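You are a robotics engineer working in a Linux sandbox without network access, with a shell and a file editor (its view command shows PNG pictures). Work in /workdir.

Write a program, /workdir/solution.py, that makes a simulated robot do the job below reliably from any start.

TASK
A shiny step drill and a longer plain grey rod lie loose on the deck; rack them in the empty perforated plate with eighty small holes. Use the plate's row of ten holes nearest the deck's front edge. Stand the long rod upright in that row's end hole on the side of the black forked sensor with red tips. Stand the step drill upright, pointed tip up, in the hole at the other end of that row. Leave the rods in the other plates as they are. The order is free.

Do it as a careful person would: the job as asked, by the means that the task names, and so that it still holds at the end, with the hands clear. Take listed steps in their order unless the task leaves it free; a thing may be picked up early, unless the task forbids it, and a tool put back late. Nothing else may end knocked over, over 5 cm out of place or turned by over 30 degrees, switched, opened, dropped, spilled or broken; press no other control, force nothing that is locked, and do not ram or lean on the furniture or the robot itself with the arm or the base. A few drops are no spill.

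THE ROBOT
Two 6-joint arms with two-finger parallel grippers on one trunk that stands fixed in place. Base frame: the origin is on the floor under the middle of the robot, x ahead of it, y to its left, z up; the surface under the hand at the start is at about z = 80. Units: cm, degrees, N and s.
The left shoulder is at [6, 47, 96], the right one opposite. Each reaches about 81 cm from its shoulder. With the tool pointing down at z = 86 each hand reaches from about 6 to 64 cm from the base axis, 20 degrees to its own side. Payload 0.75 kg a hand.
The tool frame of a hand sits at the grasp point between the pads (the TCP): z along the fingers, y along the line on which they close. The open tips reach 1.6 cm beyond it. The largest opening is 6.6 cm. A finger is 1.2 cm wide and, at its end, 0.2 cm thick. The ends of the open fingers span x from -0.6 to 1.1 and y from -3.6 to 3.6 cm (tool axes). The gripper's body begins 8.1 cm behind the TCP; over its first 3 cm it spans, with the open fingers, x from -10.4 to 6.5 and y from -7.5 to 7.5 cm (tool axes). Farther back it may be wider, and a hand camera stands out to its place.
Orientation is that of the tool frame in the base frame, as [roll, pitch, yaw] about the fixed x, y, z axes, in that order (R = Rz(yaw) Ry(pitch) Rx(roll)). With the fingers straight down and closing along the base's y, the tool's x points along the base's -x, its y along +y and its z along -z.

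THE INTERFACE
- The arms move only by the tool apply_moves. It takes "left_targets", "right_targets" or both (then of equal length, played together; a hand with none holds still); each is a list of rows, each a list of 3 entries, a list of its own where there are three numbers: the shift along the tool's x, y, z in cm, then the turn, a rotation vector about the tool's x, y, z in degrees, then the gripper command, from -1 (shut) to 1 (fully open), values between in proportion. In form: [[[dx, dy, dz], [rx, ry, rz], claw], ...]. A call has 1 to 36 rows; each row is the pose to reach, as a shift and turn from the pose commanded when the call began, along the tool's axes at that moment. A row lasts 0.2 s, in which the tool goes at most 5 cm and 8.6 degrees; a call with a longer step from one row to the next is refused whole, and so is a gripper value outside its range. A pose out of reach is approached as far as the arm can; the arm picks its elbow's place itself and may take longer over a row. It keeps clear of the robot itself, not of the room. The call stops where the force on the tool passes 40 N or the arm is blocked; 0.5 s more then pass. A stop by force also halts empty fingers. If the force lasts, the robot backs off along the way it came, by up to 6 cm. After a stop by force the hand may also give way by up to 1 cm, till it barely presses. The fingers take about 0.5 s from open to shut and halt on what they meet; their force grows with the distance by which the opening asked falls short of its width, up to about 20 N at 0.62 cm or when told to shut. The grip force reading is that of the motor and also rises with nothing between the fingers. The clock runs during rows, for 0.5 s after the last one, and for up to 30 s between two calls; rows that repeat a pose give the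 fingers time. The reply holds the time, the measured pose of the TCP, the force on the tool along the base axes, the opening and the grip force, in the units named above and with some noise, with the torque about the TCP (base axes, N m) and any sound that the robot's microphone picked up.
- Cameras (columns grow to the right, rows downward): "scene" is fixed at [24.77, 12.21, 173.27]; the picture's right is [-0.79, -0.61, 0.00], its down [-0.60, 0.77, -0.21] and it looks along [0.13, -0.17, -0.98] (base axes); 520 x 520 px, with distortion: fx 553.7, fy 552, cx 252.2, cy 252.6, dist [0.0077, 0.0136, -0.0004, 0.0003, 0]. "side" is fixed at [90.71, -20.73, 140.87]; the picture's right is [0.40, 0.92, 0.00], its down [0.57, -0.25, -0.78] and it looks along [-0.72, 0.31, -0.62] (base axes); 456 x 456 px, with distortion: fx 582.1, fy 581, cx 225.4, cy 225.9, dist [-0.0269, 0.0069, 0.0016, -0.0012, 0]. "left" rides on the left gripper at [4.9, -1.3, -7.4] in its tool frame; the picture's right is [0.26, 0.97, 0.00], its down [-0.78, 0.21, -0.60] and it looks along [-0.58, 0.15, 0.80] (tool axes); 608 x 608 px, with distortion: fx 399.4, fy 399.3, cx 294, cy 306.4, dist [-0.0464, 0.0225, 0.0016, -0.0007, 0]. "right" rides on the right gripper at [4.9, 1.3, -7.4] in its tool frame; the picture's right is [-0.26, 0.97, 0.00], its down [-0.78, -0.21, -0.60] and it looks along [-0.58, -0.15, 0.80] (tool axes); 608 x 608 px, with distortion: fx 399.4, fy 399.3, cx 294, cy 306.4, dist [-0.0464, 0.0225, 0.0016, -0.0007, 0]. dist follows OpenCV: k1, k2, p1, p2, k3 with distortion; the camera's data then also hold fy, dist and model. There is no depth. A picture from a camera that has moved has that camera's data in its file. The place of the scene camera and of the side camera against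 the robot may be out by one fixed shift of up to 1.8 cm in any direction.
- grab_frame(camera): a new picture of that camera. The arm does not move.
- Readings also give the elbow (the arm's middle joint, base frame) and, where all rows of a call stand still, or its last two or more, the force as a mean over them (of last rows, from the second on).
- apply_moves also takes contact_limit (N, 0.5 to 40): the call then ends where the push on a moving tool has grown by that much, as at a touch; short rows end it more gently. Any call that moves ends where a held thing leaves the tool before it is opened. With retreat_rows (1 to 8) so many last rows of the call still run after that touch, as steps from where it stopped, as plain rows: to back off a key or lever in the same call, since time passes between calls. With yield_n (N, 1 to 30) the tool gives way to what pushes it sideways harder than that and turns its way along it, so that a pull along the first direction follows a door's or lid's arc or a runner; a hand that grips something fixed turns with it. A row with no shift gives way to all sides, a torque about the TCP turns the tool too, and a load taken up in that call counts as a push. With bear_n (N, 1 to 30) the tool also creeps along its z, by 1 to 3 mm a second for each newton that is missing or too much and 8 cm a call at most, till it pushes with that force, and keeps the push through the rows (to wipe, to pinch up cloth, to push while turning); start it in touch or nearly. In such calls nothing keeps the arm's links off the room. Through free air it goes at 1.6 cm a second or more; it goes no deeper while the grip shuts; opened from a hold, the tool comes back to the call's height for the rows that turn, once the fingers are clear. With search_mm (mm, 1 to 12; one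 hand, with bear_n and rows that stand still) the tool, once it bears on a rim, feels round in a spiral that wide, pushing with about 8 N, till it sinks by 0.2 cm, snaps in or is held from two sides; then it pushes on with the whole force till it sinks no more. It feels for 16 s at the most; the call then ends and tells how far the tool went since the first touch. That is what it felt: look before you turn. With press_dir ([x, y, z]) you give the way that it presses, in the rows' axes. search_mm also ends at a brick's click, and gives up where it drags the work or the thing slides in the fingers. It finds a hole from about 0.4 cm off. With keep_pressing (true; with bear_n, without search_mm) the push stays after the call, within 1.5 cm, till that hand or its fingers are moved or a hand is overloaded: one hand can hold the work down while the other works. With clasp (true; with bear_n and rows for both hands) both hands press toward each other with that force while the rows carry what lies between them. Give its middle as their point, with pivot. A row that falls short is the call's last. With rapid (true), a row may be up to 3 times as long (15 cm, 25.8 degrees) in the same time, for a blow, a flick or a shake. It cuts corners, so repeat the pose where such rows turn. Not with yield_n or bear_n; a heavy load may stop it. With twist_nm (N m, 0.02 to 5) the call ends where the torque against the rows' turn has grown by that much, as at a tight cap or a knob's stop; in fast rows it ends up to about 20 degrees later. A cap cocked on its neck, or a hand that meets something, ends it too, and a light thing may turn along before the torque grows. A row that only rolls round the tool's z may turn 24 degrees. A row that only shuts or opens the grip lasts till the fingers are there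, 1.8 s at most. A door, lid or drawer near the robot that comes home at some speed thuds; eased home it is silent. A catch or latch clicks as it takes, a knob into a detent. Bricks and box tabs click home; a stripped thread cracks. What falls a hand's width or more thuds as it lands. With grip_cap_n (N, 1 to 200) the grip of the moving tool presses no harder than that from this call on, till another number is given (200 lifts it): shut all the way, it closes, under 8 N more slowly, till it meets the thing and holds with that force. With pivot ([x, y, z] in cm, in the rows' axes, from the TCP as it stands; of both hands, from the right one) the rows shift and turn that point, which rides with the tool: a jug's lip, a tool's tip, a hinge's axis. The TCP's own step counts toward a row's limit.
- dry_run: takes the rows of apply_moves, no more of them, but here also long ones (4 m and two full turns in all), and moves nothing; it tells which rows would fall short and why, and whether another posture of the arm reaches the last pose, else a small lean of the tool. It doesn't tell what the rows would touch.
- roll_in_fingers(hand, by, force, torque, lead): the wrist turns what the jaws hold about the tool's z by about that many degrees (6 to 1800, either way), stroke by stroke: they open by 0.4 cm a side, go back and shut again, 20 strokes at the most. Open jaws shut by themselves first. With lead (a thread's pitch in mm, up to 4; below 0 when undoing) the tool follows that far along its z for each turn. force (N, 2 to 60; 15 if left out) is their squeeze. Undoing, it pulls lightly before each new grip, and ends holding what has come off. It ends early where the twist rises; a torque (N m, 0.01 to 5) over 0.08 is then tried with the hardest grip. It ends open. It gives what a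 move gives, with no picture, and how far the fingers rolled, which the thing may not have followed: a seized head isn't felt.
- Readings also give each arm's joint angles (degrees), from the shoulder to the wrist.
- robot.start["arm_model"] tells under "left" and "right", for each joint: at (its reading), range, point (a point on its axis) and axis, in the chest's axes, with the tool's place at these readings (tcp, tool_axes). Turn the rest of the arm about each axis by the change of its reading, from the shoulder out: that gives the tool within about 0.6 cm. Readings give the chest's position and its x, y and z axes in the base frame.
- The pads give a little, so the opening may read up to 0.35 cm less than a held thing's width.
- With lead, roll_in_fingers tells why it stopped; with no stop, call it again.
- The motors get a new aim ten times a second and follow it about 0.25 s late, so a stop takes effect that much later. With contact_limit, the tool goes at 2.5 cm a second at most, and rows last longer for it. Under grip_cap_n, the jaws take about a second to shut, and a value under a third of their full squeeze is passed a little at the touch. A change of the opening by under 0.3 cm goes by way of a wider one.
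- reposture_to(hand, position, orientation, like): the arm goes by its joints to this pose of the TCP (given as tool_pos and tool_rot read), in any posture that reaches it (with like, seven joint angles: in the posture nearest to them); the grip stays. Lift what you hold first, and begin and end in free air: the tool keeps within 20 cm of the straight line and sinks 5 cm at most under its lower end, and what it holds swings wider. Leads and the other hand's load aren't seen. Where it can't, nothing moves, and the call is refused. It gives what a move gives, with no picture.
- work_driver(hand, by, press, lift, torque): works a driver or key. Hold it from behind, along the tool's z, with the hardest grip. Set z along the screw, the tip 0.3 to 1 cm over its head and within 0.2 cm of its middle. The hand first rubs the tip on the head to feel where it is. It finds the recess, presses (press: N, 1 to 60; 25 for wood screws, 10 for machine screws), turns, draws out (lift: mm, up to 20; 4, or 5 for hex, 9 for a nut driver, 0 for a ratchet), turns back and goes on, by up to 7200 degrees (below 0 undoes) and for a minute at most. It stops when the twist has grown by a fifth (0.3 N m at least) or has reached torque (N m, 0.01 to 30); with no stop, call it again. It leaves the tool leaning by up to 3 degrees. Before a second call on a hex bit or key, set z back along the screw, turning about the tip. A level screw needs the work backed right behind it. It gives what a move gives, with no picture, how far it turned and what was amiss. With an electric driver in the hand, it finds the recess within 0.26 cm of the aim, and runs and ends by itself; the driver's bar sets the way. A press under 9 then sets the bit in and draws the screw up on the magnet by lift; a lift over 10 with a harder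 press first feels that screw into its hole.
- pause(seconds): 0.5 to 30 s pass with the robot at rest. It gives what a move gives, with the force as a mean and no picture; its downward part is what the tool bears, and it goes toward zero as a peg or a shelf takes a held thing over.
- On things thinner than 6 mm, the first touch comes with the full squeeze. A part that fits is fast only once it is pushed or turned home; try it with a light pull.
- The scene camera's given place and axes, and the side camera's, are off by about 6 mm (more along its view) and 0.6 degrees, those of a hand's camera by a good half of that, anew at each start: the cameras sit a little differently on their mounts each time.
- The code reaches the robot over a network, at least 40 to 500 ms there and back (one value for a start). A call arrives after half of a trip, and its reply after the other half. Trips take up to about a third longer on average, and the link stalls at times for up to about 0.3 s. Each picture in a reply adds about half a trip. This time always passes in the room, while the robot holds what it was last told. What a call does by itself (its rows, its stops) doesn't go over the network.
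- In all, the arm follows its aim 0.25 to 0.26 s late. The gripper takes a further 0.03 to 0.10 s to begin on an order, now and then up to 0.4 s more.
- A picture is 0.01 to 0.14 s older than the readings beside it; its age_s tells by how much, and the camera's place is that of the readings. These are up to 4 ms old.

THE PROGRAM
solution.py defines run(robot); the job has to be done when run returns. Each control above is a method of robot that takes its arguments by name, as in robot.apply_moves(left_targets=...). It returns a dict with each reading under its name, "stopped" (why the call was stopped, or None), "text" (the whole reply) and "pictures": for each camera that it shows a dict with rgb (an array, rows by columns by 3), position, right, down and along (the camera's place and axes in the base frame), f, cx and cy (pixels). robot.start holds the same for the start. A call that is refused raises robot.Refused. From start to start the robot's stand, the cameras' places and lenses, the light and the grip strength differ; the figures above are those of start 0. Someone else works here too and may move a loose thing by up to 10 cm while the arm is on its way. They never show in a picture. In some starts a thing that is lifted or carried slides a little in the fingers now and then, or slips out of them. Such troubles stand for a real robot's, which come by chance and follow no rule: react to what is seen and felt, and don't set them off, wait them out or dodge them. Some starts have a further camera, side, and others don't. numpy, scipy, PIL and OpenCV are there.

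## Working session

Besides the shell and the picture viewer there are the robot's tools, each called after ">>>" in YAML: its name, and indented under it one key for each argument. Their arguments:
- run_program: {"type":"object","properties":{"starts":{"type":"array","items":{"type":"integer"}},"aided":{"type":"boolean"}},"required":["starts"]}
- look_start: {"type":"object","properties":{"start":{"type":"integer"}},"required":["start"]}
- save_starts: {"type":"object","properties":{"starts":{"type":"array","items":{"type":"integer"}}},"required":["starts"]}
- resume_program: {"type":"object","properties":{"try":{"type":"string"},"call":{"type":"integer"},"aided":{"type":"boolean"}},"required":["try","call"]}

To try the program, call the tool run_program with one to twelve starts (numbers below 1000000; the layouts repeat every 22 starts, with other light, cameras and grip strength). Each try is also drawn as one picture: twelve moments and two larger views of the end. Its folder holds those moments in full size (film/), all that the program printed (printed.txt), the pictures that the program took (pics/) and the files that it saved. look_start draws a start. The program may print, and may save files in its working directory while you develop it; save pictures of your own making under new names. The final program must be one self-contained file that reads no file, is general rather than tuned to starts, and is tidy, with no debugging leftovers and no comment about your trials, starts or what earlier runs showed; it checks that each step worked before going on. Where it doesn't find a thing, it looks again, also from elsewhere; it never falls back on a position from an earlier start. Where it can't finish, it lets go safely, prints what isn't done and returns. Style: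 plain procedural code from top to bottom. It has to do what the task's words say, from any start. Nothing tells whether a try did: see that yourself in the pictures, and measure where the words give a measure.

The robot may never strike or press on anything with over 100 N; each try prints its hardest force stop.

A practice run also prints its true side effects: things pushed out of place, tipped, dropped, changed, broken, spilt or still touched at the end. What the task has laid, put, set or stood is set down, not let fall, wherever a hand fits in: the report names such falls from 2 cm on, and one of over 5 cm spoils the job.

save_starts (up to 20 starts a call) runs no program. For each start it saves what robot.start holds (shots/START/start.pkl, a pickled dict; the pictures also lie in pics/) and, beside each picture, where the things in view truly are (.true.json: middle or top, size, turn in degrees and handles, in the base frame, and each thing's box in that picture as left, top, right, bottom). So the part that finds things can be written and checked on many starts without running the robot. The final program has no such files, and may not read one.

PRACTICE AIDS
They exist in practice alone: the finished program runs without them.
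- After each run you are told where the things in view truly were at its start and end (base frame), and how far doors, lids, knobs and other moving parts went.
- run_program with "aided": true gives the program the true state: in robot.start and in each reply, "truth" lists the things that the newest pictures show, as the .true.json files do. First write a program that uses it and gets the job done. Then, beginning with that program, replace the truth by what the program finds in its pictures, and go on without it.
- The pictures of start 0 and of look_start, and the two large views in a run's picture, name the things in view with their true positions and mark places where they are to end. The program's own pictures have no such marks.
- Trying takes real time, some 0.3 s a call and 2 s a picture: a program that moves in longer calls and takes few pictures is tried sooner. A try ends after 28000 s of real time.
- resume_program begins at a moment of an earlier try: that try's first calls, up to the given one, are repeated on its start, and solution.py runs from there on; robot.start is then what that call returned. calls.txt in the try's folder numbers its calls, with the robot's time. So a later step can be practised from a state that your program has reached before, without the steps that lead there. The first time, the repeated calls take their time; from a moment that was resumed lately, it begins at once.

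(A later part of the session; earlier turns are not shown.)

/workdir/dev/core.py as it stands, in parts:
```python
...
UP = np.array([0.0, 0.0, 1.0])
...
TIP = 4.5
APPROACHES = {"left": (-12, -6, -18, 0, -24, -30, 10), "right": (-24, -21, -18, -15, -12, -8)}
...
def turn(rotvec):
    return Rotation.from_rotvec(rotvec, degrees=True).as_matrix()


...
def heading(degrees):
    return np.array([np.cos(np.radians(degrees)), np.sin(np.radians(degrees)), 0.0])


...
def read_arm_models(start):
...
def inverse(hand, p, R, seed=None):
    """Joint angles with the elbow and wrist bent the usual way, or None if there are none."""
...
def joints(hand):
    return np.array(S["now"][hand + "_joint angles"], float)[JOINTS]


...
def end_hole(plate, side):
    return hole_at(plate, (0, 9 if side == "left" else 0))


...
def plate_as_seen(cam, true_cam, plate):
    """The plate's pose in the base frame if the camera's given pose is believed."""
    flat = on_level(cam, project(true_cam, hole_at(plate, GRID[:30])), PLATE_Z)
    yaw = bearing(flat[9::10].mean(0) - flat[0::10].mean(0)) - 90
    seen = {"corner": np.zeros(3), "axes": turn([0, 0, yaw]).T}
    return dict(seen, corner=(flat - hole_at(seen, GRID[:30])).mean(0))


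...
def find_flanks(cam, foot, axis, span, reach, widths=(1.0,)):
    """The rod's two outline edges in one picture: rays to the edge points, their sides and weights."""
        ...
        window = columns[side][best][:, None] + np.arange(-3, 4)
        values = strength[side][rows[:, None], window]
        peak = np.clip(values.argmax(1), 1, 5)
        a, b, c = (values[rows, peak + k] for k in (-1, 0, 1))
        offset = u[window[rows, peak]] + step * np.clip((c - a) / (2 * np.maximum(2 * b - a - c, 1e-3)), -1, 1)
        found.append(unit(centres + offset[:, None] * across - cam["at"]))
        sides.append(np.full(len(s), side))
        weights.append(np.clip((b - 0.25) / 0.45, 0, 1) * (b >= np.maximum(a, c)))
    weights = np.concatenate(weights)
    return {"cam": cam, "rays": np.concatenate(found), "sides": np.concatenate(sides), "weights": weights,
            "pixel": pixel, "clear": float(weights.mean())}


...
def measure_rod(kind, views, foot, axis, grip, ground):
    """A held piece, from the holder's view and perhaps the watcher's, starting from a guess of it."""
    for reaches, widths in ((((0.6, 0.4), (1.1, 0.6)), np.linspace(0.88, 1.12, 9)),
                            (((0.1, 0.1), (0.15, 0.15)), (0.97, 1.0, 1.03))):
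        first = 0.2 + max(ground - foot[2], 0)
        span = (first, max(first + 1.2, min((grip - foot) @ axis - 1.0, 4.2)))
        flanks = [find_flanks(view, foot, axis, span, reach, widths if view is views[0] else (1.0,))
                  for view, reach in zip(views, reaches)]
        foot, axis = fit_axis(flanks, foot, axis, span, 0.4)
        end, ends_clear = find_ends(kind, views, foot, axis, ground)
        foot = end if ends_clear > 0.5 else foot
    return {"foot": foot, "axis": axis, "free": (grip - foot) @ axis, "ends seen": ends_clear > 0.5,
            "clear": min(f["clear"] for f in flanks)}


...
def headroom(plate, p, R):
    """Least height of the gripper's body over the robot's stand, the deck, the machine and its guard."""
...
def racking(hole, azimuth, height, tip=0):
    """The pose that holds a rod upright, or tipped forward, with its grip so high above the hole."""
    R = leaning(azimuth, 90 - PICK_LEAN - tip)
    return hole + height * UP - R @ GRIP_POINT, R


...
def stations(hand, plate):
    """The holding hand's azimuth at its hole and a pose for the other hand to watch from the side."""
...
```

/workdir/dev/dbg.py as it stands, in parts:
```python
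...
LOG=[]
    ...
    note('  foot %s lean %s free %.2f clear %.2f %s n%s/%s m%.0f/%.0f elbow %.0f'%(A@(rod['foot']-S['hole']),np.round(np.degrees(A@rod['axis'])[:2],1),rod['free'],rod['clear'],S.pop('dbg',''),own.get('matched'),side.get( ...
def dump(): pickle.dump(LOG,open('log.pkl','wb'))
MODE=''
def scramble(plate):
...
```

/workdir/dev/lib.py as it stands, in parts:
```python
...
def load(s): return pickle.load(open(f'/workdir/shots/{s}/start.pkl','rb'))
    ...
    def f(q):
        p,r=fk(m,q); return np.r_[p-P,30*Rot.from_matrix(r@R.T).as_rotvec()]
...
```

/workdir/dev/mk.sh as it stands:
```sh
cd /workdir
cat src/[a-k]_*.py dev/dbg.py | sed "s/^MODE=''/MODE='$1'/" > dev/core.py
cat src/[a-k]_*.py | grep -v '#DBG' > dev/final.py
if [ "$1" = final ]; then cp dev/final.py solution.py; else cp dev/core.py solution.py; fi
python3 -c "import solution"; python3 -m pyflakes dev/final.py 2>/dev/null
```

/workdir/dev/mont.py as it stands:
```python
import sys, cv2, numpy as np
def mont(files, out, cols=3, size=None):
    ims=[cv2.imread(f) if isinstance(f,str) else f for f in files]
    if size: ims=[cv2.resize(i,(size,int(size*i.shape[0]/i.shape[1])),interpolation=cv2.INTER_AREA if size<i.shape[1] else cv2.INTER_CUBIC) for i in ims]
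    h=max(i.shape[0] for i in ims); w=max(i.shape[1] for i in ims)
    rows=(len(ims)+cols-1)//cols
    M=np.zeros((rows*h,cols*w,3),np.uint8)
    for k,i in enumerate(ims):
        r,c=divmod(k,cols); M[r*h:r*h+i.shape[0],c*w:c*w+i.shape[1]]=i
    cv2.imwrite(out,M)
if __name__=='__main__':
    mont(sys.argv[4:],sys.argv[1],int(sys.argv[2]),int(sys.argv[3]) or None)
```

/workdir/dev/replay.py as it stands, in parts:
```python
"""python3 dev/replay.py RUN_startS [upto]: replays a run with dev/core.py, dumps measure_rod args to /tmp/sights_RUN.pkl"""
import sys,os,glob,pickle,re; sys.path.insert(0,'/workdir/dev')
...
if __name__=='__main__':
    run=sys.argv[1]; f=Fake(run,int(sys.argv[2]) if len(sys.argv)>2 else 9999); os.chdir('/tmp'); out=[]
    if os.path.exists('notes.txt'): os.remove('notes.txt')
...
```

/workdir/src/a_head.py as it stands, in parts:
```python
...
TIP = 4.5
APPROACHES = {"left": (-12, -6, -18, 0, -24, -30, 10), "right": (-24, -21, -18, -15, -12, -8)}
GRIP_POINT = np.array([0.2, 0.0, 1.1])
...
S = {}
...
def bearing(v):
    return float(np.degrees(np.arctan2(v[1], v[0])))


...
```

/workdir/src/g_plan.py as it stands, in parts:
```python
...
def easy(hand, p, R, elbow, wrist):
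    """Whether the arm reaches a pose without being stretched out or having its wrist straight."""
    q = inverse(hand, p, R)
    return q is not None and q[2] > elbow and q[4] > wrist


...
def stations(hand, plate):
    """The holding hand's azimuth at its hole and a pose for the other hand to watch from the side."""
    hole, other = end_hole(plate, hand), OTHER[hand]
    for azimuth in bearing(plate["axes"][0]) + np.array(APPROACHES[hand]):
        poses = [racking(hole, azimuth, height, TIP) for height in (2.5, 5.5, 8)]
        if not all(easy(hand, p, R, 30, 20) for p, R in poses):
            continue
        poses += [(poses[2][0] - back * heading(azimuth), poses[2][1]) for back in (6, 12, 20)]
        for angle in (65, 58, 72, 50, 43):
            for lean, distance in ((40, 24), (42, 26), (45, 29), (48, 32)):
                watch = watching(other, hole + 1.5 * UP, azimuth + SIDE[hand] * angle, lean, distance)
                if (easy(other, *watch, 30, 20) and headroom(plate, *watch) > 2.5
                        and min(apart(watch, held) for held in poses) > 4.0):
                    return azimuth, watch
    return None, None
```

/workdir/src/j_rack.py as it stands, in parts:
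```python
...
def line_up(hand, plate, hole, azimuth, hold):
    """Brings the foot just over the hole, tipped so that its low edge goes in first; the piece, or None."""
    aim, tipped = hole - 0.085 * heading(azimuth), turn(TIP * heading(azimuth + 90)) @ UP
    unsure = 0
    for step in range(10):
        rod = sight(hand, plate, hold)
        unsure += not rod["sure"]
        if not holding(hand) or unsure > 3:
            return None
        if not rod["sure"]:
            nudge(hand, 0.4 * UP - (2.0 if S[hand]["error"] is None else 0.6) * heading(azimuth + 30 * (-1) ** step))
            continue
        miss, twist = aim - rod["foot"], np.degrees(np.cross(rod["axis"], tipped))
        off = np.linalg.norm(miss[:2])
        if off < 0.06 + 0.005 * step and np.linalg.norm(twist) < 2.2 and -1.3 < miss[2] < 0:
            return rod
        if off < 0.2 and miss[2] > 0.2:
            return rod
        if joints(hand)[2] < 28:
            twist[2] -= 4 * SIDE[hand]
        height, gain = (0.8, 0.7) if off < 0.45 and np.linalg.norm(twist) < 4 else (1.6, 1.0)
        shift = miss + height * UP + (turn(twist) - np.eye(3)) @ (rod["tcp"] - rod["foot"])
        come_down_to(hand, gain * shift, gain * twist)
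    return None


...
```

```bash
cd /workdir; python3 - <<'E'
p='src/e_plate.py'; s=open(p).read()
s=s.replace("yaw = bearing(flat[9::10].mean(0) - flat[0::10].mean(0)) - 90","yaw = np.clip(bearing(flat[9::10].mean(0) - flat[0::10].mean(0)) - 90, -SKEW, SKEW)")
open(p,'w').write(s)
p='src/a_head.py'; s=open(p).read()
s=s.replace("PITCH = ","SKEW = 3.0\nPITCH = ")
open(p,'w').write(s)
p='dev/replay.py'; s=open(p).read()
s=s.replace("run=sys.argv[1];","run,_,core.MODE=sys.argv[1].partition(':');")
open(p,'w').write(s)
E
(for r in 022_start19 022_start37 022_start60 022_start14; do python3 dev/replay.py $r | tail -1; done) & (for r in 024_start10:blind 024_start9:blind 023_start3:scramble 023_start4:scramble 023_start6:scramble; do python3 dev/replay.py $r | tail -1; done); wait
cat > dev/t45.py <<'E'
import sys,pickle,glob; sys.path.insert(0,'dev')
from core import *
for fn in sorted(glob.glob('/tmp/sights_*.pkl')):
    rows={'drill':[],'rod':[]}
    for i,(kind,views,foot,axis,grip,ground),r,hole,az in pickle.load(open(fn,'rb')):
        first = 0.2 + max(ground - r['foot'][2], 0); span = (first, max(first + 1.2, min(r['free'] - 1.0, 4.2)))
        F=[find_flanks(v,r['foot'],r['axis'],span,(0.1,0.1),(0.97,1,1.03)) for v in views]
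        rows[kind].append([min(f['weights'][f['sides']==s].mean() for s in(-1,1)) for f in F])
    for k,v in rows.items():
        if v: print(fn[12:-4],k,len(v),'own',np.percentile(np.array(v)[:,0],[0,10,50]),'watch',np.percentile(np.array(v)[:,1],[0,10,50,90]))
E
python3 dev/t45.py
```

```text
20 sights
22 sights
19 sights
52 sights
26 sights
23 sights
55 sights
21 sights
20 sights
022_start14 drill 44 own [0.46 0.49 0.59] watch [0.54 0.62 0.8  0.99]
022_start14 rod 11 own [0.77 0.78 0.81] watch [0.72 0.73 0.78 0.91]
022_start19 drill 12 own [0.41 0.64 0.77] watch [0.6  0.61 0.82 1.  ]
022_start19 rod 10 own [0.57 0.74 0.83] watch [0.65 0.68 0.73 0.82]
022_start37 drill 10 own [0.48 0.48 0.62] watch [0.61 0.67 0.91 1.  ]
022_start37 rod 9 own [0.71 0.77 0.87] watch [0.58 0.59 0.72 0.93]
022_start60 drill 11 own [0.61 0.62 0.78] watch [0.52 0.57 0.66 0.9 ]
022_start60 rod 15 own [0.51 0.54 0.75] watch [0.62 0.71 0.83 0.93]
023_start3 drill 12 own [0.44 0.47 0.63] watch [0.8  0.83 0.93 1.  ]
023_start3 rod 11 own [0.7  0.74 0.86] watch [0.62 0.73 0.79 0.95]
023_start4 drill 11 own [0.37 0.51 0.58] watch [0.72 0.87 1.   1.  ]
023_start4 rod 10 own [0.68 0.71 0.83] watch [0.57 0.6  0.8  0.89]
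023_start6 drill 10 own [0.6  0.77 0.84] watch [0.79 0.81 0.98 1.  ]
023_start6 rod 10 own [0.69 0.72 0.85] watch [0.67 0.72 0.79 0.94]
024_start10 drill 10 own [0.37 0.46 0.65] watch [0.6  0.64 0.9  1.  ]
024_start10 rod 10 own [0.52 0.68 0.77] watch [0.59 0.63 0.74 0.94]
024_start11 drill 12 own [0.64 0.72 0.77] watch [0.55 0.6  0.94 1.  ]
024_start11 rod 42 own [0.19 0.21 0.94] watch [0.   0.06 0.14 0.84]
024_start9 drill 38 own [0.31 0.53 0.73] watch [0.16 0.58 0.82 0.98]
024_start9 rod 14 own [0.62 0.69 0.79] watch [0.37 0.48 0.64 0.92]
```

```bash
cd /workdir; python3 - <<'E'
p='src/f_rod.py'; s=open(p).read()
s=s.replace('''    weights = np.concatenate(weights)
    return {"cam": cam, "rays": np.concatenate(found), "sides": np.concatenate(sides), "weights": weights,
            "pixel": pixel, "clear": float(weights.mean())}''','''    return {"cam": cam, "rays": np.concatenate(found), "sides": np.concatenate(sides), "weights": np.concatenate(weights),
            "pixel": pixel, "clear": np.mean(weights), "weaker side": np.mean(weights, axis=1).min()}''')
s=s.replace('''"clear": min(f["clear"] for f in flanks)}''','''"clear": min(min(f["clear"], 1.5 * f["weaker side"]) for f in flanks)}''')
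open(p,'w').write(s)
E
sh dev/mk.sh; python3 - <<'E'
import pickle,glob,numpy as np
for d in sorted(glob.glob('/workdir/runs/02[1-4]_*')+glob.glob('/workdir/runs/01[78]_*')):
    n=int(d.split('start')[1])
    if n%22 not in (0,3,6,9,12,15,18): continue
    try: L=pickle.load(open(d+'/log.pkl','rb'))
    except: continue
    v=np.array([(r['right_joint angles'][3],np.linalg.norm(r['right_wrist_force']),r['right_tool_pos'][0]) for nm,k,r in L if nm=='apply_moves' and 'right_targets' in k and 0.5<r['right_finger_gap']<1.4])
    near=v[v[:,2]>52]
    print(d[14:],'min elbow %.0f'%v[:,0].min(),'near hole elbow',np.percentile(near[:,0],[0,50]).round(),'F max %.0f'%v[:,1].max())
E
cat > dev/t46.py <<'E'
import sys; sys.path.insert(0,'dev')
from core import *
import core
from lib import load
for n in (0,2,1):
    st=load(n); read_arm_models(st); plate={'corner':np.array([56.4,-7.2+{0:0,2:-5,1:-10}[n],89]),'axes':turn([0,0,1]).T}
    for az in (-24,-21,-18,-15,-12,-8):
        core.APPROACHES['right']=(az,); a,w=stations('right',plate); hole=end_hole(plate,'right')
        el=[inverse('right',*racking(hole,az+1,h,TIP)) for h in (2.5,5.5,8)]
        p,R=racking(hole,az+1,8); st_=inverse('right',p-20*heading(az+1)-UP,R); hv=inverse('right',p-6*heading(az+1)+.5*UP,R)
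        print(n,az,[None if e is None else round(e[2]) for e in el+[hv,st_]],'room %.1f'%min(headroom(plate,*racking(hole,az+1,h,TIP)) for h in(2.2,5.5)),w and ('watch az %.0f lean %.0f d %.0f el %.0f'%(bearing(w[1][:,2])-az-1,np.degrees(np.arccos(-w[1][2,2])),np.linalg.norm(w[0]-hole),inverse('left',*w)[2])))
E
python3 dev/t46.py
```

```text
017_start12 min elbow 34 near hole elbow [34. 39.] F max 30
017_start9 min elbow 41 near hole elbow [41. 46.] F max 34
018_start15 min elbow 38 near hole elbow [38. 43.] F max 29
018_start18 min elbow 44 near hole elbow [44. 49.] F max 32
021_start37 min elbow 31 near hole elbow [31. 37.] F max 33
022_start37 min elbow 29 near hole elbow [29. 37.] F max 33
023_start3 min elbow 28 near hole elbow [28. 33.] F max 29
023_start6 min elbow 40 near hole elbow [40. 44.] F max 25
024_start9 min elbow 12 near hole elbow [12. 40.] F max 37
0 -24 [42, 38, 34, 45, 46] room 1.6 watch az -65 lean 45 d 21 el 62
0 -21 [48, 45, 41, 52, 57] room 1.3 watch az -65 lean 45 d 21 el 68
0 -18 [52, 50, 47, 58, 66] room -0.2 watch az -65 lean 45 d 21 el 73
0 -15 [57, 54, 51, 64, 73] room -1.7 watch az -65 lean 45 d 21 el 77
0 -12 [60, 58, 56, 68, 80] room -3.2 watch az -65 lean 45 d 21 el 81
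0 -8 [65, 63, 60, 74, 88] room -3.2 watch az -65 lean 45 d 21 el 86
2 -24 [63, 61, 58, 66, 69] room 1.6 watch az -65 lean 45 d 21 el 52
2 -21 [66, 64, 62, 71, 76] room 1.3 watch az -65 lean 45 d 21 el 58
2 -18 [70, 68, 65, 75, 83] room -0.2 watch az -65 lean 45 d 21 el 64
2 -15 [73, 71, 69, 79, 89] room -1.7 watch az -65 lean 45 d 21 el 69
2 -12 [76, 74, 72, 83, 94] room -3.2 watch az -65 lean 45 d 21 el 73
2 -8 [79, 77, 75, 87, 101] room -3.2 watch az -65 lean 45 d 21 el 77
1 -24 [77, 75, 73, 81, 85] room 1.6 watch az -65 lean 45 d 21 el 35
1 -21 [80, 78, 76, 84, 91] room 1.3 watch az -65 lean 45 d 21 el 44
1 -18 [83, 81, 79, 88, 97] room -0.2 watch az -65 lean 45 d 21 el 51
1 -15 [85, 83, 81, 91, 102] room -1.7 watch az -65 lean 45 d 21 el 57
1 -12 [87, 86, 84, 95, 107] room -3.2 watch az -65 lean 45 d 21 el 61
1 -8 [90, 89, 87, 99, 113] room -3.2 watch az -65 lean 45 d 21 el 66
```

```bash
cd /workdir; ls runs/023_start6/film | head -30 | tr '\n' ' '; grep sink runs/023_start6/notes.txt | head -5 | cut -c1-130; python3 - <<'E'
import sys,pickle; sys.path.insert(0,'dev')
from core import *
from mont import mont
ims=[]
for run in('023_start6','022_start37'):
    D=[d for d in pickle.load(open('/tmp/sights_%s.pkl'%run,'rb')) if d[1][0]=='drill']
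    for v in D[-1][1][1][::-1]: ims.append(np.clip(v['rgb'][:,:,::-1]*1.4,0,255).astype(np.uint8))
mont(ims,'dev/m1.png',4,380)
E
```

```text
00_0s.png 01_19s.png 02_43s.png 03_61s.png 04_82s.png 05_109s.png 06_129s.png 07_165s.png 08_194s.png 09_231s.png 10_287s.png 11_335s.png 107 194.2 sink [ 0.34 -0.2 3.87] depth 1.06 | [56.2, -7.83, 93.87] F[5 6 5] gap 1.0 q[ 52 52 45 -52 72 83]
110 196.3 sink [ 0.31 -0.19 3.6 ] depth 1.31 | [56.17, -7.83, 93.6] F[3 2 5] gap 1.0 q[ 52 52 46 -52 71 84]
113 198.5 sink [ 0.28 -0.2 3.27] depth 1.60 | [56.12, -7.86, 93.27] F[2 2 5] gap 1.0 q[ 52 52 46 -53 71 84]
116 200.6 sink [ 0.1 -0.12 2.5 ] depth 2.40 | [55.92, -7.76, 92.52] F[6 7 6] gap 1.0 q[ 52 52 47 -53 70 85]
186 313.0 sink [0.41 0.02 3.68] depth 1.09 | [56.14, 8.64, 93.46] F[ 4 -5 4] gap 1.0 q[ 47 35 80 -67 34 82]
```

View /workdir/dev/m1.png

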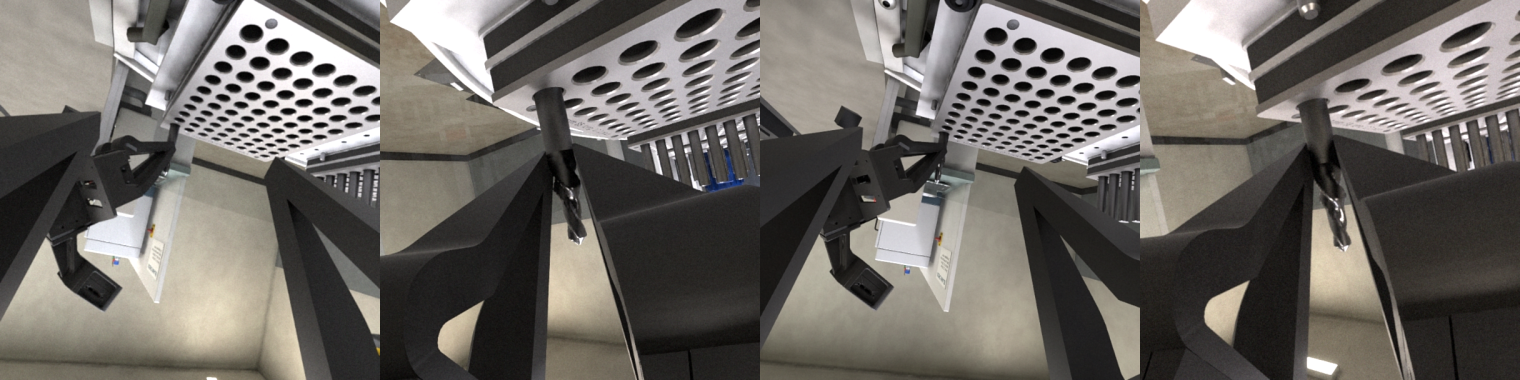

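```bash
cd /workdir; python3 - <<'E'
p='src/a_head.py'; s=open(p).read()
s=s.replace('"right": (-24, -21, -18, -15, -12, -8)','"right": (-22, -20, -18, -15, -12, -8)')
open(p,'w').write(s)
p='src/g_plan.py'; s=open(p).read()
s=s.replace('all(easy(hand, p, R, 30, 20) for p, R in poses)','all(easy(hand, p, R, 34, 20) for p, R in poses)')
open(p,'w').write(s)
p='src/j_rack.py'; s=open(p).read()
s=s.replace('joints(hand)[2] < 28','joints(hand)[2] < 31')
open(p,'w').write(s)
p='dev/dbg.py'; s=open(p).read()
s=s.replace("def dump(): pickle.dump(LOG,open('log.pkl','wb'))","def dump():\n    pickle.dump(LOG,open('log.pkl','wb')); pickle.dump(dict(S['robot'].start),open('start.pkl','wb'))")
open(p,'w').write(s)
E
sh dev/mk.sh
```

```text
(no output)
```

>>> run_program:
  starts: [110,111,112,113,114,115,116,117,118,119]

```text
start 110: the program ran to its end; ended at 235 s after 167 calls; force stops 0; side effects: none; picture: runs/025_start110/film.png
truly, at the start (base frame, cm): long carbide rod middle [30.6, 10.0, 80.5], turned -90.0 degrees; plate D row 1 hole 1 top [56.2, 8.3, 86.5], turned -89.0 degrees; step drill middle [32.4, -8.0, 80.5], turned -90.0 degrees; plate D row 1 hole 10 top [56.4, -7.2, 86.5], turned -89.0 degrees; eighty-hole perforated plate middle [62.4, 0.6, 87.6], turned -89.0 degrees; jaws drawer middle [40.2, 23.5, 68.7], slid to 0.0 (shut 0.0, open 42.0)
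truly, at the end (base frame, cm): long carbide rod middle [56.2, 8.5, 92.4], turned 75.0 degrees; plate D row 1 hole 1 top [56.2, 8.4, 86.5], turned -90.0 degrees; step drill middle [56.3, -7.0, 90.6], turned 64.0 degrees; plate D row 1 hole 10 top [56.3, -7.1, 86.5], turned -90.0 degrees; green start button middle [48.6, -38.5, 85.0], slid to -0.0 (shut 0.0, open 0.4); blue count clear button middle [48.6, -48.5, 85.0], slid to -0.0 (shut 0.0, open 0.4); cell light switch middle [48.2, -55.6, 85.2], turned to 90.0 degrees (shut 0.0, open 90.0); jaws drawer middle [40.2, 23.5, 68.7], slid to 0.0 (shut 0.0, open 42.0)
truly, parts that move: jaws drawer slides from 0 (shut) to 420 (open) mm: 0 at the start, 0 to 0 on the way, 0 at the end; console emergency stop slides from 0 (shut) to 8 (open) mm: 0 at the start, 0 to 0 on the way, 0 at the end; collets drawer slides from 0 (shut) to 420 (open) mm: 0 at the start, 0 to 0 on the way, 0 at the end; narrow cupboard door turns from 0 (shut) to 100 (open) degrees: 0 at the start, 0 to 0 on the way, 0 at the end; cell light switch turns from 0 (shut) to 90 (open) degrees: 90 at the start, 90 to 90 on the way, 90 at the end; main switch turns from 0 (shut) to 90 (open) degrees: 90 at the start, 90 to 90 on the way, 90 at the end; green start button slides from 0 (shut) to 4 (open) mm: -0 at the start, -0 to -0 on the way, -0 at the end; blue count clear button slides from 0 (shut) to 4 (open) mm: -0 at the start, -0 to -0 on the way, -0 at the end
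The drill stands in its hole.
The rod stands in its hole.

start 111: the program ran to its end; ended at 202 s after 133 calls; force stops 0; side effects: none; picture: runs/025_start111/film.png
truly, at the start (base frame, cm): long carbide rod middle [30.6, 0.0, 80.5], turned -90.0 degrees; plate D row 1 hole 1 top [56.2, -1.8, 86.5], turned -89.0 degrees; step drill middle [32.4, -18.0, 80.5], turned -90.0 degrees; plate D row 1 hole 10 top [56.4, -17.2, 86.5], turned -89.0 degrees; jaws drawer middle [40.2, 13.5, 68.7], slid to 0.0 (shut 0.0, open 42.0); eighty-hole perforated plate middle [62.4, -9.4, 87.6], turned -89.0 degrees; blue count clear button middle [48.6, -58.5, 85.0], slid to -0.0 (shut 0.0, open 0.4)
truly, at the end (base frame, cm): long carbide rod middle [56.1, -1.7, 92.4], turned 83.0 degrees; plate D row 1 hole 1 top [56.2, -1.8, 86.5], turned -89.0 degrees; step drill middle [56.4, -17.2, 90.6], turned 85.0 degrees; plate D row 1 hole 10 top [56.4, -17.2, 86.5], turned -89.0 degrees; green start button middle [48.6, -48.5, 85.0], slid to -0.0 (shut 0.0, open 0.4); black stop button middle [48.6, -53.5, 85.0], slid to -0.0 (shut 0.0, open 0.4); blue count clear button middle [48.6, -58.5, 85.0], slid to -0.0 (shut 0.0, open 0.4); console emergency stop middle [46.9, -70.0, 93.5], slid to 0.0 (shut 0.0, open 0.8); cell light switch middle [48.1, -65.6, 85.2], turned to 90.0 degrees (shut 0.0, open 90.0)
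truly, parts that move: jaws drawer slides from 0 (shut) to 420 (open) mm: 0 at the start, 0 to 0 on the way, 0 at the end; blue count clear button slides from 0 (shut) to 4 (open) mm: -0 at the start, -0 to -0 on the way, -0 at the end; console emergency stop slides from 0 (shut) to 8 (open) mm: 0 at the start, 0 to 0 on the way, 0 at the end; cell light switch turns from 0 (shut) to 90 (open) degrees: 90 at the start, 90 to 90 on the way, 90 at the end; green start button slides from 0 (shut) to 4 (open) mm: -0 at the start, -0 to -0 on the way, -0 at the end; black stop button slides from 0 (shut) to 4 (open) mm: -0 at the start, -0 to -0 on the way, -0 at the end; collets drawer slides from 0 (shut) to 420 (open) mm: 0 at the start, 0 to 0 on the way, 0 at the end; narrow cupboard door turns from 0 (shut) to 100 (open) degrees: 0 at the start, 0 to 0 on the way, 0 at the end
The drill stands in its hole.
The rod stands in its hole.

start 112: the program ran to its end; ended at 216 s after 124 calls; force stops 0; side effects: none; picture: runs/025_start112/film.png
truly, at the start (base frame, cm): long carbide rod middle [30.6, 5.0, 80.5], turned -90.0 degrees; plate D row 1 hole 1 top [56.2, 3.3, 86.5], turned -89.0 degrees; step drill middle [32.4, -13.0, 80.5], turned -90.0 degrees; plate D row 1 hole 10 top [56.4, -12.2, 86.5], turned -89.0 degrees; jaws drawer middle [40.2, 18.5, 68.7], slid to 0.0 (shut 0.0, open 42.0); eighty-hole perforated plate middle [62.4, -4.4, 87.6], turned -89.0 degrees
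truly, at the end (base frame, cm): long carbide rod middle [56.2, 3.3, 92.4], turned 80.0 degrees; plate D row 1 hole 1 top [56.2, 3.3, 86.5], turned -89.0 degrees; step drill middle [56.4, -12.2, 90.6], turned 72.0 degrees; plate D row 1 hole 10 top [56.4, -12.2, 86.5], turned -89.0 degrees; green start button middle [48.6, -43.5, 85.0], slid to -0.0 (shut 0.0, open 0.4); cell light switch middle [48.2, -60.6, 85.2], turned to 90.0 degrees (shut 0.0, open 90.0); jaws drawer middle [40.2, 18.5, 68.7], slid to 0.0 (shut 0.0, open 42.0)
truly, parts that move: jaws drawer slides from 0 (shut) to 420 (open) mm: 0 at the start, 0 to 0 on the way, 0 at the end; green start button slides from 0 (shut) to 4 (open) mm: -0 at the start, -0 to -0 on the way, -0 at the end; black stop button slides from 0 (shut) to 4 (open) mm: -0 at the start, -0 to -0 on the way, -0 at the end; console emergency stop slides from 0 (shut) to 8 (open) mm: 0 at the start, 0 to 0 on the way, 0 at the end; cell light switch turns from 0 (shut) to 90 (open) degrees: 90 at the start, 90 to 90 on the way, 90 at the end
The drill stands in its hole.
The rod stands in its hole.

start 113: the program ran to its end; ended at 189 s after 134 calls; force stops 0; side effects: none; picture: runs/025_start113/film.png
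truly, at the start (base frame, cm): long carbide rod middle [30.6, 10.0, 80.5], turned -90.0 degrees; plate D row 1 hole 1 top [56.2, 8.2, 86.5], turned -89.0 degrees; step drill middle [32.4, -8.0, 80.5], turned -90.0 degrees; plate D row 1 hole 10 top [56.4, -7.2, 86.5], turned -89.0 degrees; jaws drawer middle [40.2, 23.5, 68.7], slid to 0.0 (shut 0.0, open 42.0); eighty-hole perforated plate middle [62.4, 0.6, 87.6], turned -89.0 degrees; green start button middle [48.6, -38.5, 85.0], slid to -0.0 (shut 0.0, open 0.4); black stop button middle [48.6, -43.5, 85.0], slid to -0.0 (shut 0.0, open 0.4)
truly, at the end (base frame, cm): long carbide rod middle [56.1, 8.3, 92.4], turned 72.0 degrees; plate D row 1 hole 1 top [56.2, 8.2, 86.5], turned -89.0 degrees; step drill middle [56.4, -7.2, 90.6], turned 73.0 degrees; plate D row 1 hole 10 top [56.4, -7.2, 86.5], turned -89.0 degrees; green start button middle [48.6, -38.5, 85.0], slid to -0.0 (shut 0.0, open 0.4); black stop button middle [48.6, -43.5, 85.0], slid to -0.0 (shut 0.0, open 0.4); console emergency stop middle [46.9, -60.0, 93.5], slid to 0.0 (shut 0.0, open 0.8); cell light switch middle [48.1, -55.6, 85.2], turned to 90.0 degrees (shut 0.0, open 90.0); jaws drawer middle [40.2, 23.5, 68.7], slid to 0.0 (shut 0.0, open 42.0); main switch middle [48.1, -63.1, 85.2], turned to 90.0 degrees (shut 0.0, open 90.0)
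truly, parts that move: jaws drawer slides from 0 (shut) to 420 (open) mm: 0 at the start, 0 to 0 on the way, 0 at the end; green start button slides from 0 (shut) to 4 (open) mm: -0 at the start, -0 to -0 on the way, -0 at the end; black stop button slides from 0 (shut) to 4 (open) mm: -0 at the start, -0 to -0 on the way, -0 at the end; console emergency stop slides from 0 (shut) to 8 (open) mm: 0 at the start, 0 to 0 on the way, 0 at the end; cell light switch turns from 0 (shut) to 90 (open) degrees: 90 at the start, 90 to 90 on the way, 90 at the end; main switch turns from 0 (shut) to 90 (open) degrees: 90 at the start, 90 to 90 on the way, 90 at the end
The drill stands in its hole.
The rod stands in its hole.

start 114: the program ran to its end; ended at 296 s after 184 calls; force stops 0; side effects: none; picture: runs/025_start114/film.png
truly, at the start (base frame, cm): long carbide rod middle [30.6, 0.0, 80.5], turned -90.0 degrees; plate D row 1 hole 1 top [56.2, -1.8, 86.5], turned -89.0 degrees; step drill middle [32.4, -18.0, 80.5], turned -90.0 degrees; plate D row 1 hole 10 top [56.4, -17.2, 86.5], turned -89.0 degrees; eighty-hole perforated plate middle [62.4, -9.4, 87.6], turned -89.0 degrees; jaws drawer middle [40.2, 13.5, 68.7], slid to 0.0 (shut 0.0, open 42.0)
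truly, at the end (base frame, cm): long carbide rod middle [56.2, -1.8, 92.4], turned 143.0 degrees; plate D row 1 hole 1 top [56.2, -1.8, 86.5], turned -89.0 degrees; step drill middle [56.4, -17.2, 90.6], turned -17.0 degrees; plate D row 1 hole 10 top [56.4, -17.2, 86.5], turned -89.0 degrees; black stop button middle [48.6, -53.5, 85.0], slid to -0.0 (shut 0.0, open 0.4); blue count clear button middle [48.6, -58.5, 85.0], slid to -0.0 (shut 0.0, open 0.4)
truly, parts that move: jaws drawer slides from 0 (shut) to 420 (open) mm: 0 at the start, 0 to 0 on the way, 0 at the end; console emergency stop slides from 0 (shut) to 8 (open) mm: 0 at the start, 0 to 0 on the way, 0 at the end; green start button slides from 0 (shut) to 4 (open) mm: -0 at the start, -0 to -0 on the way, -0 at the end; black stop button slides from 0 (shut) to 4 (open) mm: -0 at the start, -0 to -0 on the way, -0 at the end; blue count clear button slides from 0 (shut) to 4 (open) mm: -0 at the start, -0 to -0 on the way, -0 at the end
The drill stands in its hole.
The rod stands in its hole.

start 115: the program ran to its end; ended at 211 s after 142 calls; force stops 0; side effects: none; picture: runs/025_start115/film.png
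truly, at the start (base frame, cm): long carbide rod middle [30.6, 5.0, 80.5], turned -90.0 degrees; plate D row 1 hole 1 top [56.2, 3.3, 86.5], turned -89.0 degrees; step drill middle [32.4, -13.0, 80.5], turned -90.0 degrees; plate D row 1 hole 10 top [56.4, -12.2, 86.5], turned -89.0 degrees; green start button middle [48.6, -43.5, 85.0], slid to -0.0 (shut 0.0, open 0.4); black stop button middle [48.6, -48.5, 85.0], slid to -0.0 (shut 0.0, open 0.4); blue count clear button middle [48.6, -53.5, 85.0], slid to -0.0 (shut 0.0, open 0.4); eighty-hole perforated plate middle [62.4, -4.4, 87.6], turned -89.0 degrees; jaws drawer middle [40.2, 18.5, 68.7], slid to 0.0 (shut 0.0, open 42.0); cell light switch middle [48.2, -60.6, 85.2], turned to 90.0 degrees (shut 0.0, open 90.0); thin carbide rod middle [78.6, -12.6, 90.7], turned -117.0 degrees; thin carbide rod middle [78.6, -10.9, 90.7], turned -154.0 degrees; thin carbide rod middle [78.6, -9.2, 90.7], turned 169.0 degrees; thin carbide rod middle [78.7, -7.5, 90.7], turned 132.0 degrees
truly, at the end (base frame, cm): long carbide rod middle [56.2, 3.3, 92.4], turned 68.0 degrees; plate D row 1 hole 1 top [56.2, 3.3, 86.5], turned -89.0 degrees; step drill middle [56.4, -12.2, 90.6], turned 111.0 degrees; plate D row 1 hole 10 top [56.4, -12.2, 86.5], turned -89.0 degrees; green start button middle [48.6, -43.5, 85.0], slid to -0.0 (shut 0.0, open 0.4); cell light switch middle [48.2, -60.6, 85.2], turned to 90.0 degrees (shut 0.0, open 90.0); jaws drawer middle [40.2, 18.5, 68.7], slid to 0.0 (shut 0.0, open 42.0)
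truly, parts that move: green start button slides from 0 (shut) to 4 (open) mm: -0 at the start, -0 to -0 on the way, -0 at the end; black stop button slides from 0 (shut) to 4 (open) mm: -0 at the start, -0 to -0 on the way, -0 at the end; blue count clear button slides from 0 (shut) to 4 (open) mm: -0 at the start, -0 to -0 on the way, -0 at the end; jaws drawer slides from 0 (shut) to 420 (open) mm: 0 at the start, 0 to 0 on the way, 0 at the end; cell light switch turns from 0 (shut) to 90 (open) degrees: 90 at the start, 90 to 90 on the way, 90 at the end; console emergency stop slides from 0 (shut) to 8 (open) mm: 0 at the start, 0 to 0 on the way, 0 at the end; collets drawer slides from 0 (shut) to 420 (open) mm: 0 at the start, 0 to 0 on the way, 0 at the end; narrow cupboard door turns from 0 (shut) to 100 (open) degrees: 0 at the start, 0 to 0 on the way, 0 at the end
The drill stands in its hole.
The rod stands in its hole.

start 116: the program ran to its end; ended at 168 s after 123 calls; force stops 0; side effects: none; picture: runs/025_start116/film.png
truly, at the start (base frame, cm): long carbide rod middle [30.6, 10.0, 80.5], turned -90.0 degrees; plate D row 1 hole 1 top [56.2, 8.3, 86.5], turned -89.0 degrees; step drill middle [32.4, -8.0, 80.5], turned -90.0 degrees; plate D row 1 hole 10 top [56.4, -7.2, 86.5], turned -89.0 degrees; jaws drawer middle [40.2, 23.5, 68.7], slid to 0.0 (shut 0.0, open 42.0); eighty-hole perforated plate middle [62.4, 0.6, 87.6], turned -89.0 degrees; green start button middle [48.6, -38.5, 85.0], slid to -0.0 (shut 0.0, open 0.4)
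truly, at the end (base frame, cm): long carbide rod middle [56.1, 8.3, 92.4], turned 60.0 degrees; plate D row 1 hole 1 top [56.2, 8.3, 86.5], turned -89.0 degrees; step drill middle [56.4, -7.2, 90.6], turned 68.0 degrees; plate D row 1 hole 10 top [56.4, -7.2, 86.5], turned -89.0 degrees; green start button middle [48.6, -38.5, 85.0], slid to -0.0 (shut 0.0, open 0.4); black stop button middle [48.6, -43.5, 85.0], slid to -0.0 (shut 0.0, open 0.4); blue count clear button middle [48.6, -48.5, 85.0], slid to -0.0 (shut 0.0, open 0.4); cell light switch middle [48.2, -55.6, 85.2], turned to 90.0 degrees (shut 0.0, open 90.0); jaws drawer middle [40.2, 23.5, 68.7], slid to 0.0 (shut 0.0, open 42.0); main switch middle [48.2, -63.1, 85.2], turned to 90.0 degrees (shut 0.0, open 90.0)
truly, parts that move: jaws drawer slides from 0 (shut) to 420 (open) mm: 0 at the start, 0 to 0 on the way, 0 at the end; green start button slides from 0 (shut) to 4 (open) mm: -0 at the start, -0 to -0 on the way, -0 at the end; black stop button slides from 0 (shut) to 4 (open) mm: -0 at the start, -0 to -0 on the way, -0 at the end; blue count clear button slides from 0 (shut) to 4 (open) mm: -0 at the start, -0 to -0 on the way, -0 at the end; console emergency stop slides from 0 (shut) to 8 (open) mm: 0 at the start, 0 to 0 on the way, 0 at the end; main switch turns from 0 (shut) to 90 (open) degrees: 90 at the start, 90 to 90 on the way, 90 at the end; collets drawer slides from 0 (shut) to 420 (open) mm: 0 at the start, 0 to 0 on the way, 0 at the end; cell light switch turns from 0 (shut) to 90 (open) degrees: 90 at the start, 90 to 90 on the way, 90 at the end
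The drill stands in its hole.
The rod stands in its hole.

start 117: the program ran to its end; ended at 229 s after 145 calls; force stops 0; side effects: none; picture: runs/025_start117/film.png
truly, at the start (base frame, cm): long carbide rod middle [30.6, 0.0, 80.5], turned -90.0 degrees; plate D row 1 hole 1 top [56.2, -1.8, 86.5], turned -89.0 degrees; step drill middle [32.4, -18.0, 80.5], turned -90.0 degrees; plate D row 1 hole 10 top [56.4, -17.2, 86.5], turned -89.0 degrees; jaws drawer middle [40.2, 13.5, 68.7], slid to 0.0 (shut 0.0, open 42.0); eighty-hole perforated plate middle [62.4, -9.4, 87.6], turned -89.0 degrees
truly, at the end (base frame, cm): long carbide rod middle [56.1, -1.7, 92.4], turned 82.0 degrees; plate D row 1 hole 1 top [56.2, -1.7, 86.5], turned -89.0 degrees; step drill middle [56.3, -17.2, 90.6], turned 53.0 degrees; plate D row 1 hole 10 top [56.4, -17.2, 86.5], turned -89.0 degrees
truly, parts that move: jaws drawer slides from 0 (shut) to 420 (open) mm: 0 at the start, 0 to 0 on the way, 0 at the end; green start button slides from 0 (shut) to 4 (open) mm: -0 at the start, -0 to -0 on the way, -0 at the end; black stop button slides from 0 (shut) to 4 (open) mm: -0 at the start, -0 to -0 on the way, -0 at the end; blue count clear button slides from 0 (shut) to 4 (open) mm: -0 at the start, -0 to -0 on the way, -0 at the end
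The drill stands in its hole.
The rod stands in its hole.

start 118: the program ran to its end; ended at 205 s after 123 calls; force stops 0; side effects: none; picture: runs/025_start118/film.png
truly, at the start (base frame, cm): long carbide rod middle [30.6, 5.0, 80.5], turned -90.0 degrees; plate D row 1 hole 1 top [56.2, 3.3, 86.5], turned -89.0 degrees; step drill middle [32.4, -13.0, 80.5], turned -90.0 degrees; plate D row 1 hole 10 top [56.4, -12.2, 86.5], turned -89.0 degrees; eighty-hole perforated plate middle [62.4, -4.4, 87.6], turned -89.0 degrees; jaws drawer middle [40.2, 18.5, 68.7], slid to 0.0 (shut 0.0, open 42.0)
truly, at the end (base frame, cm): long carbide rod middle [56.1, 3.3, 92.4], turned 68.0 degrees; plate D row 1 hole 1 top [56.2, 3.3, 86.5], turned -89.0 degrees; step drill middle [56.4, -12.2, 90.6], turned 67.0 degrees; plate D row 1 hole 10 top [56.4, -12.2, 86.5], turned -89.0 degrees; green start button middle [48.6, -43.5, 85.0], slid to -0.0 (shut 0.0, open 0.4); blue count clear button middle [48.6, -53.5, 85.0], slid to -0.0 (shut 0.0, open 0.4); cell light switch middle [48.2, -60.6, 85.2], turned to 90.0 degrees (shut 0.0, open 90.0); jaws drawer middle [40.2, 18.5, 68.7], slid to 0.0 (shut 0.0, open 42.0)
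truly, parts that move: jaws drawer slides from 0 (shut) to 420 (open) mm: 0 at the start, 0 to 0 on the way, 0 at the end; green start button slides from 0 (shut) to 4 (open) mm: -0 at the start, -0 to -0 on the way, -0 at the end; console emergency stop slides from 0 (shut) to 8 (open) mm: 0 at the start, 0 to 0 on the way, 0 at the end; blue count clear button slides from 0 (shut) to 4 (open) mm: -0 at the start, -0 to -0 on the way, -0 at the end; black stop button slides from 0 (shut) to 4 (open) mm: -0 at the start, -0 to -0 on the way, -0 at the end; cell light switch turns from 0 (shut) to 90 (open) degrees: 90 at the start, 90 to 90 on the way, 90 at the end
The drill stands in its hole.
The rod stands in its hole.

start 119: the program ran to its end; ended at 559 s after 455 calls; force stops 26, the hardest at 40 N; side effects: none; picture: runs/025_start119/film.png
truly, at the start (base frame, cm): long carbide rod middle [30.6, 10.0, 80.5], turned -90.0 degrees; plate D row 1 hole 1 top [56.2, 8.3, 86.5], turned -89.0 degrees; step drill middle [32.4, -8.0, 80.5], turned -90.0 degrees; plate D row 1 hole 10 top [56.4, -7.2, 86.5], turned -89.0 degrees; green start button middle [48.6, -38.5, 85.0], slid to -0.0 (shut 0.0, open 0.4); eighty-hole perforated plate middle [62.4, 0.6, 87.6], turned -89.0 degrees; black stop button middle [48.6, -43.5, 85.0], slid to -0.0 (shut 0.0, open 0.4); blue count clear button middle [48.6, -48.5, 85.0], slid to -0.0 (shut 0.0, open 0.4); jaws drawer middle [40.2, 23.5, 68.7], slid to 0.0 (shut 0.0, open 42.0)
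truly, at the end (base frame, cm): long carbide rod middle [56.1, 8.3, 92.4], turned 68.0 degrees; plate D row 1 hole 1 top [56.2, 8.3, 86.5], turned -89.0 degrees; step drill middle [56.4, -7.2, 90.6], turned -70.0 degrees; plate D row 1 hole 10 top [56.4, -7.2, 86.5], turned -89.0 degrees; green start button middle [48.6, -38.5, 85.0], slid to -0.0 (shut 0.0, open 0.4); black stop button middle [48.6, -43.5, 85.0], slid to -0.0 (shut 0.0, open 0.4); blue count clear button middle [48.6, -48.5, 85.0], slid to -0.0 (shut 0.0, open 0.4); cell light switch middle [48.2, -55.6, 85.2], turned to 90.0 degrees (shut 0.0, open 90.0); jaws drawer middle [40.2, 23.5, 68.7], slid to 0.0 (shut 0.0, open 42.0); main switch middle [48.2, -63.1, 85.2], turned to 90.0 degrees (shut 0.0, open 90.0)
truly, parts that move: green start button slides from 0 (shut) to 4 (open) mm: -0 at the start, -0 to -0 on the way, -0 at the end; black stop button slides from 0 (shut) to 4 (open) mm: -0 at the start, -0 to -0 on the way, -0 at the end; blue count clear button slides from 0 (shut) to 4 (open) mm: -0 at the start, -0 to -0 on the way, -0 at the end; jaws drawer slides from 0 (shut) to 420 (open) mm: 0 at the start, 0 to 0 on the way, 0 at the end; cell light switch turns from 0 (shut) to 90 (open) degrees: 90 at the start, 90 to 90 on the way, 90 at the end; main switch turns from 0 (shut) to 90 (open) degrees: 90 at the start, 90 to 90 on the way, 90 at the end; console emergency stop slides from 0 (shut) to 8 (open) mm: 0 at the start, 0 to 0 on the way, 0 at the end; collets drawer slides from 0 (shut) to 420 (open) mm: 0 at the start, 0 to 0 on the way, 0 at the end
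The drill stands in its hole.
The rod stands in its hole.
```

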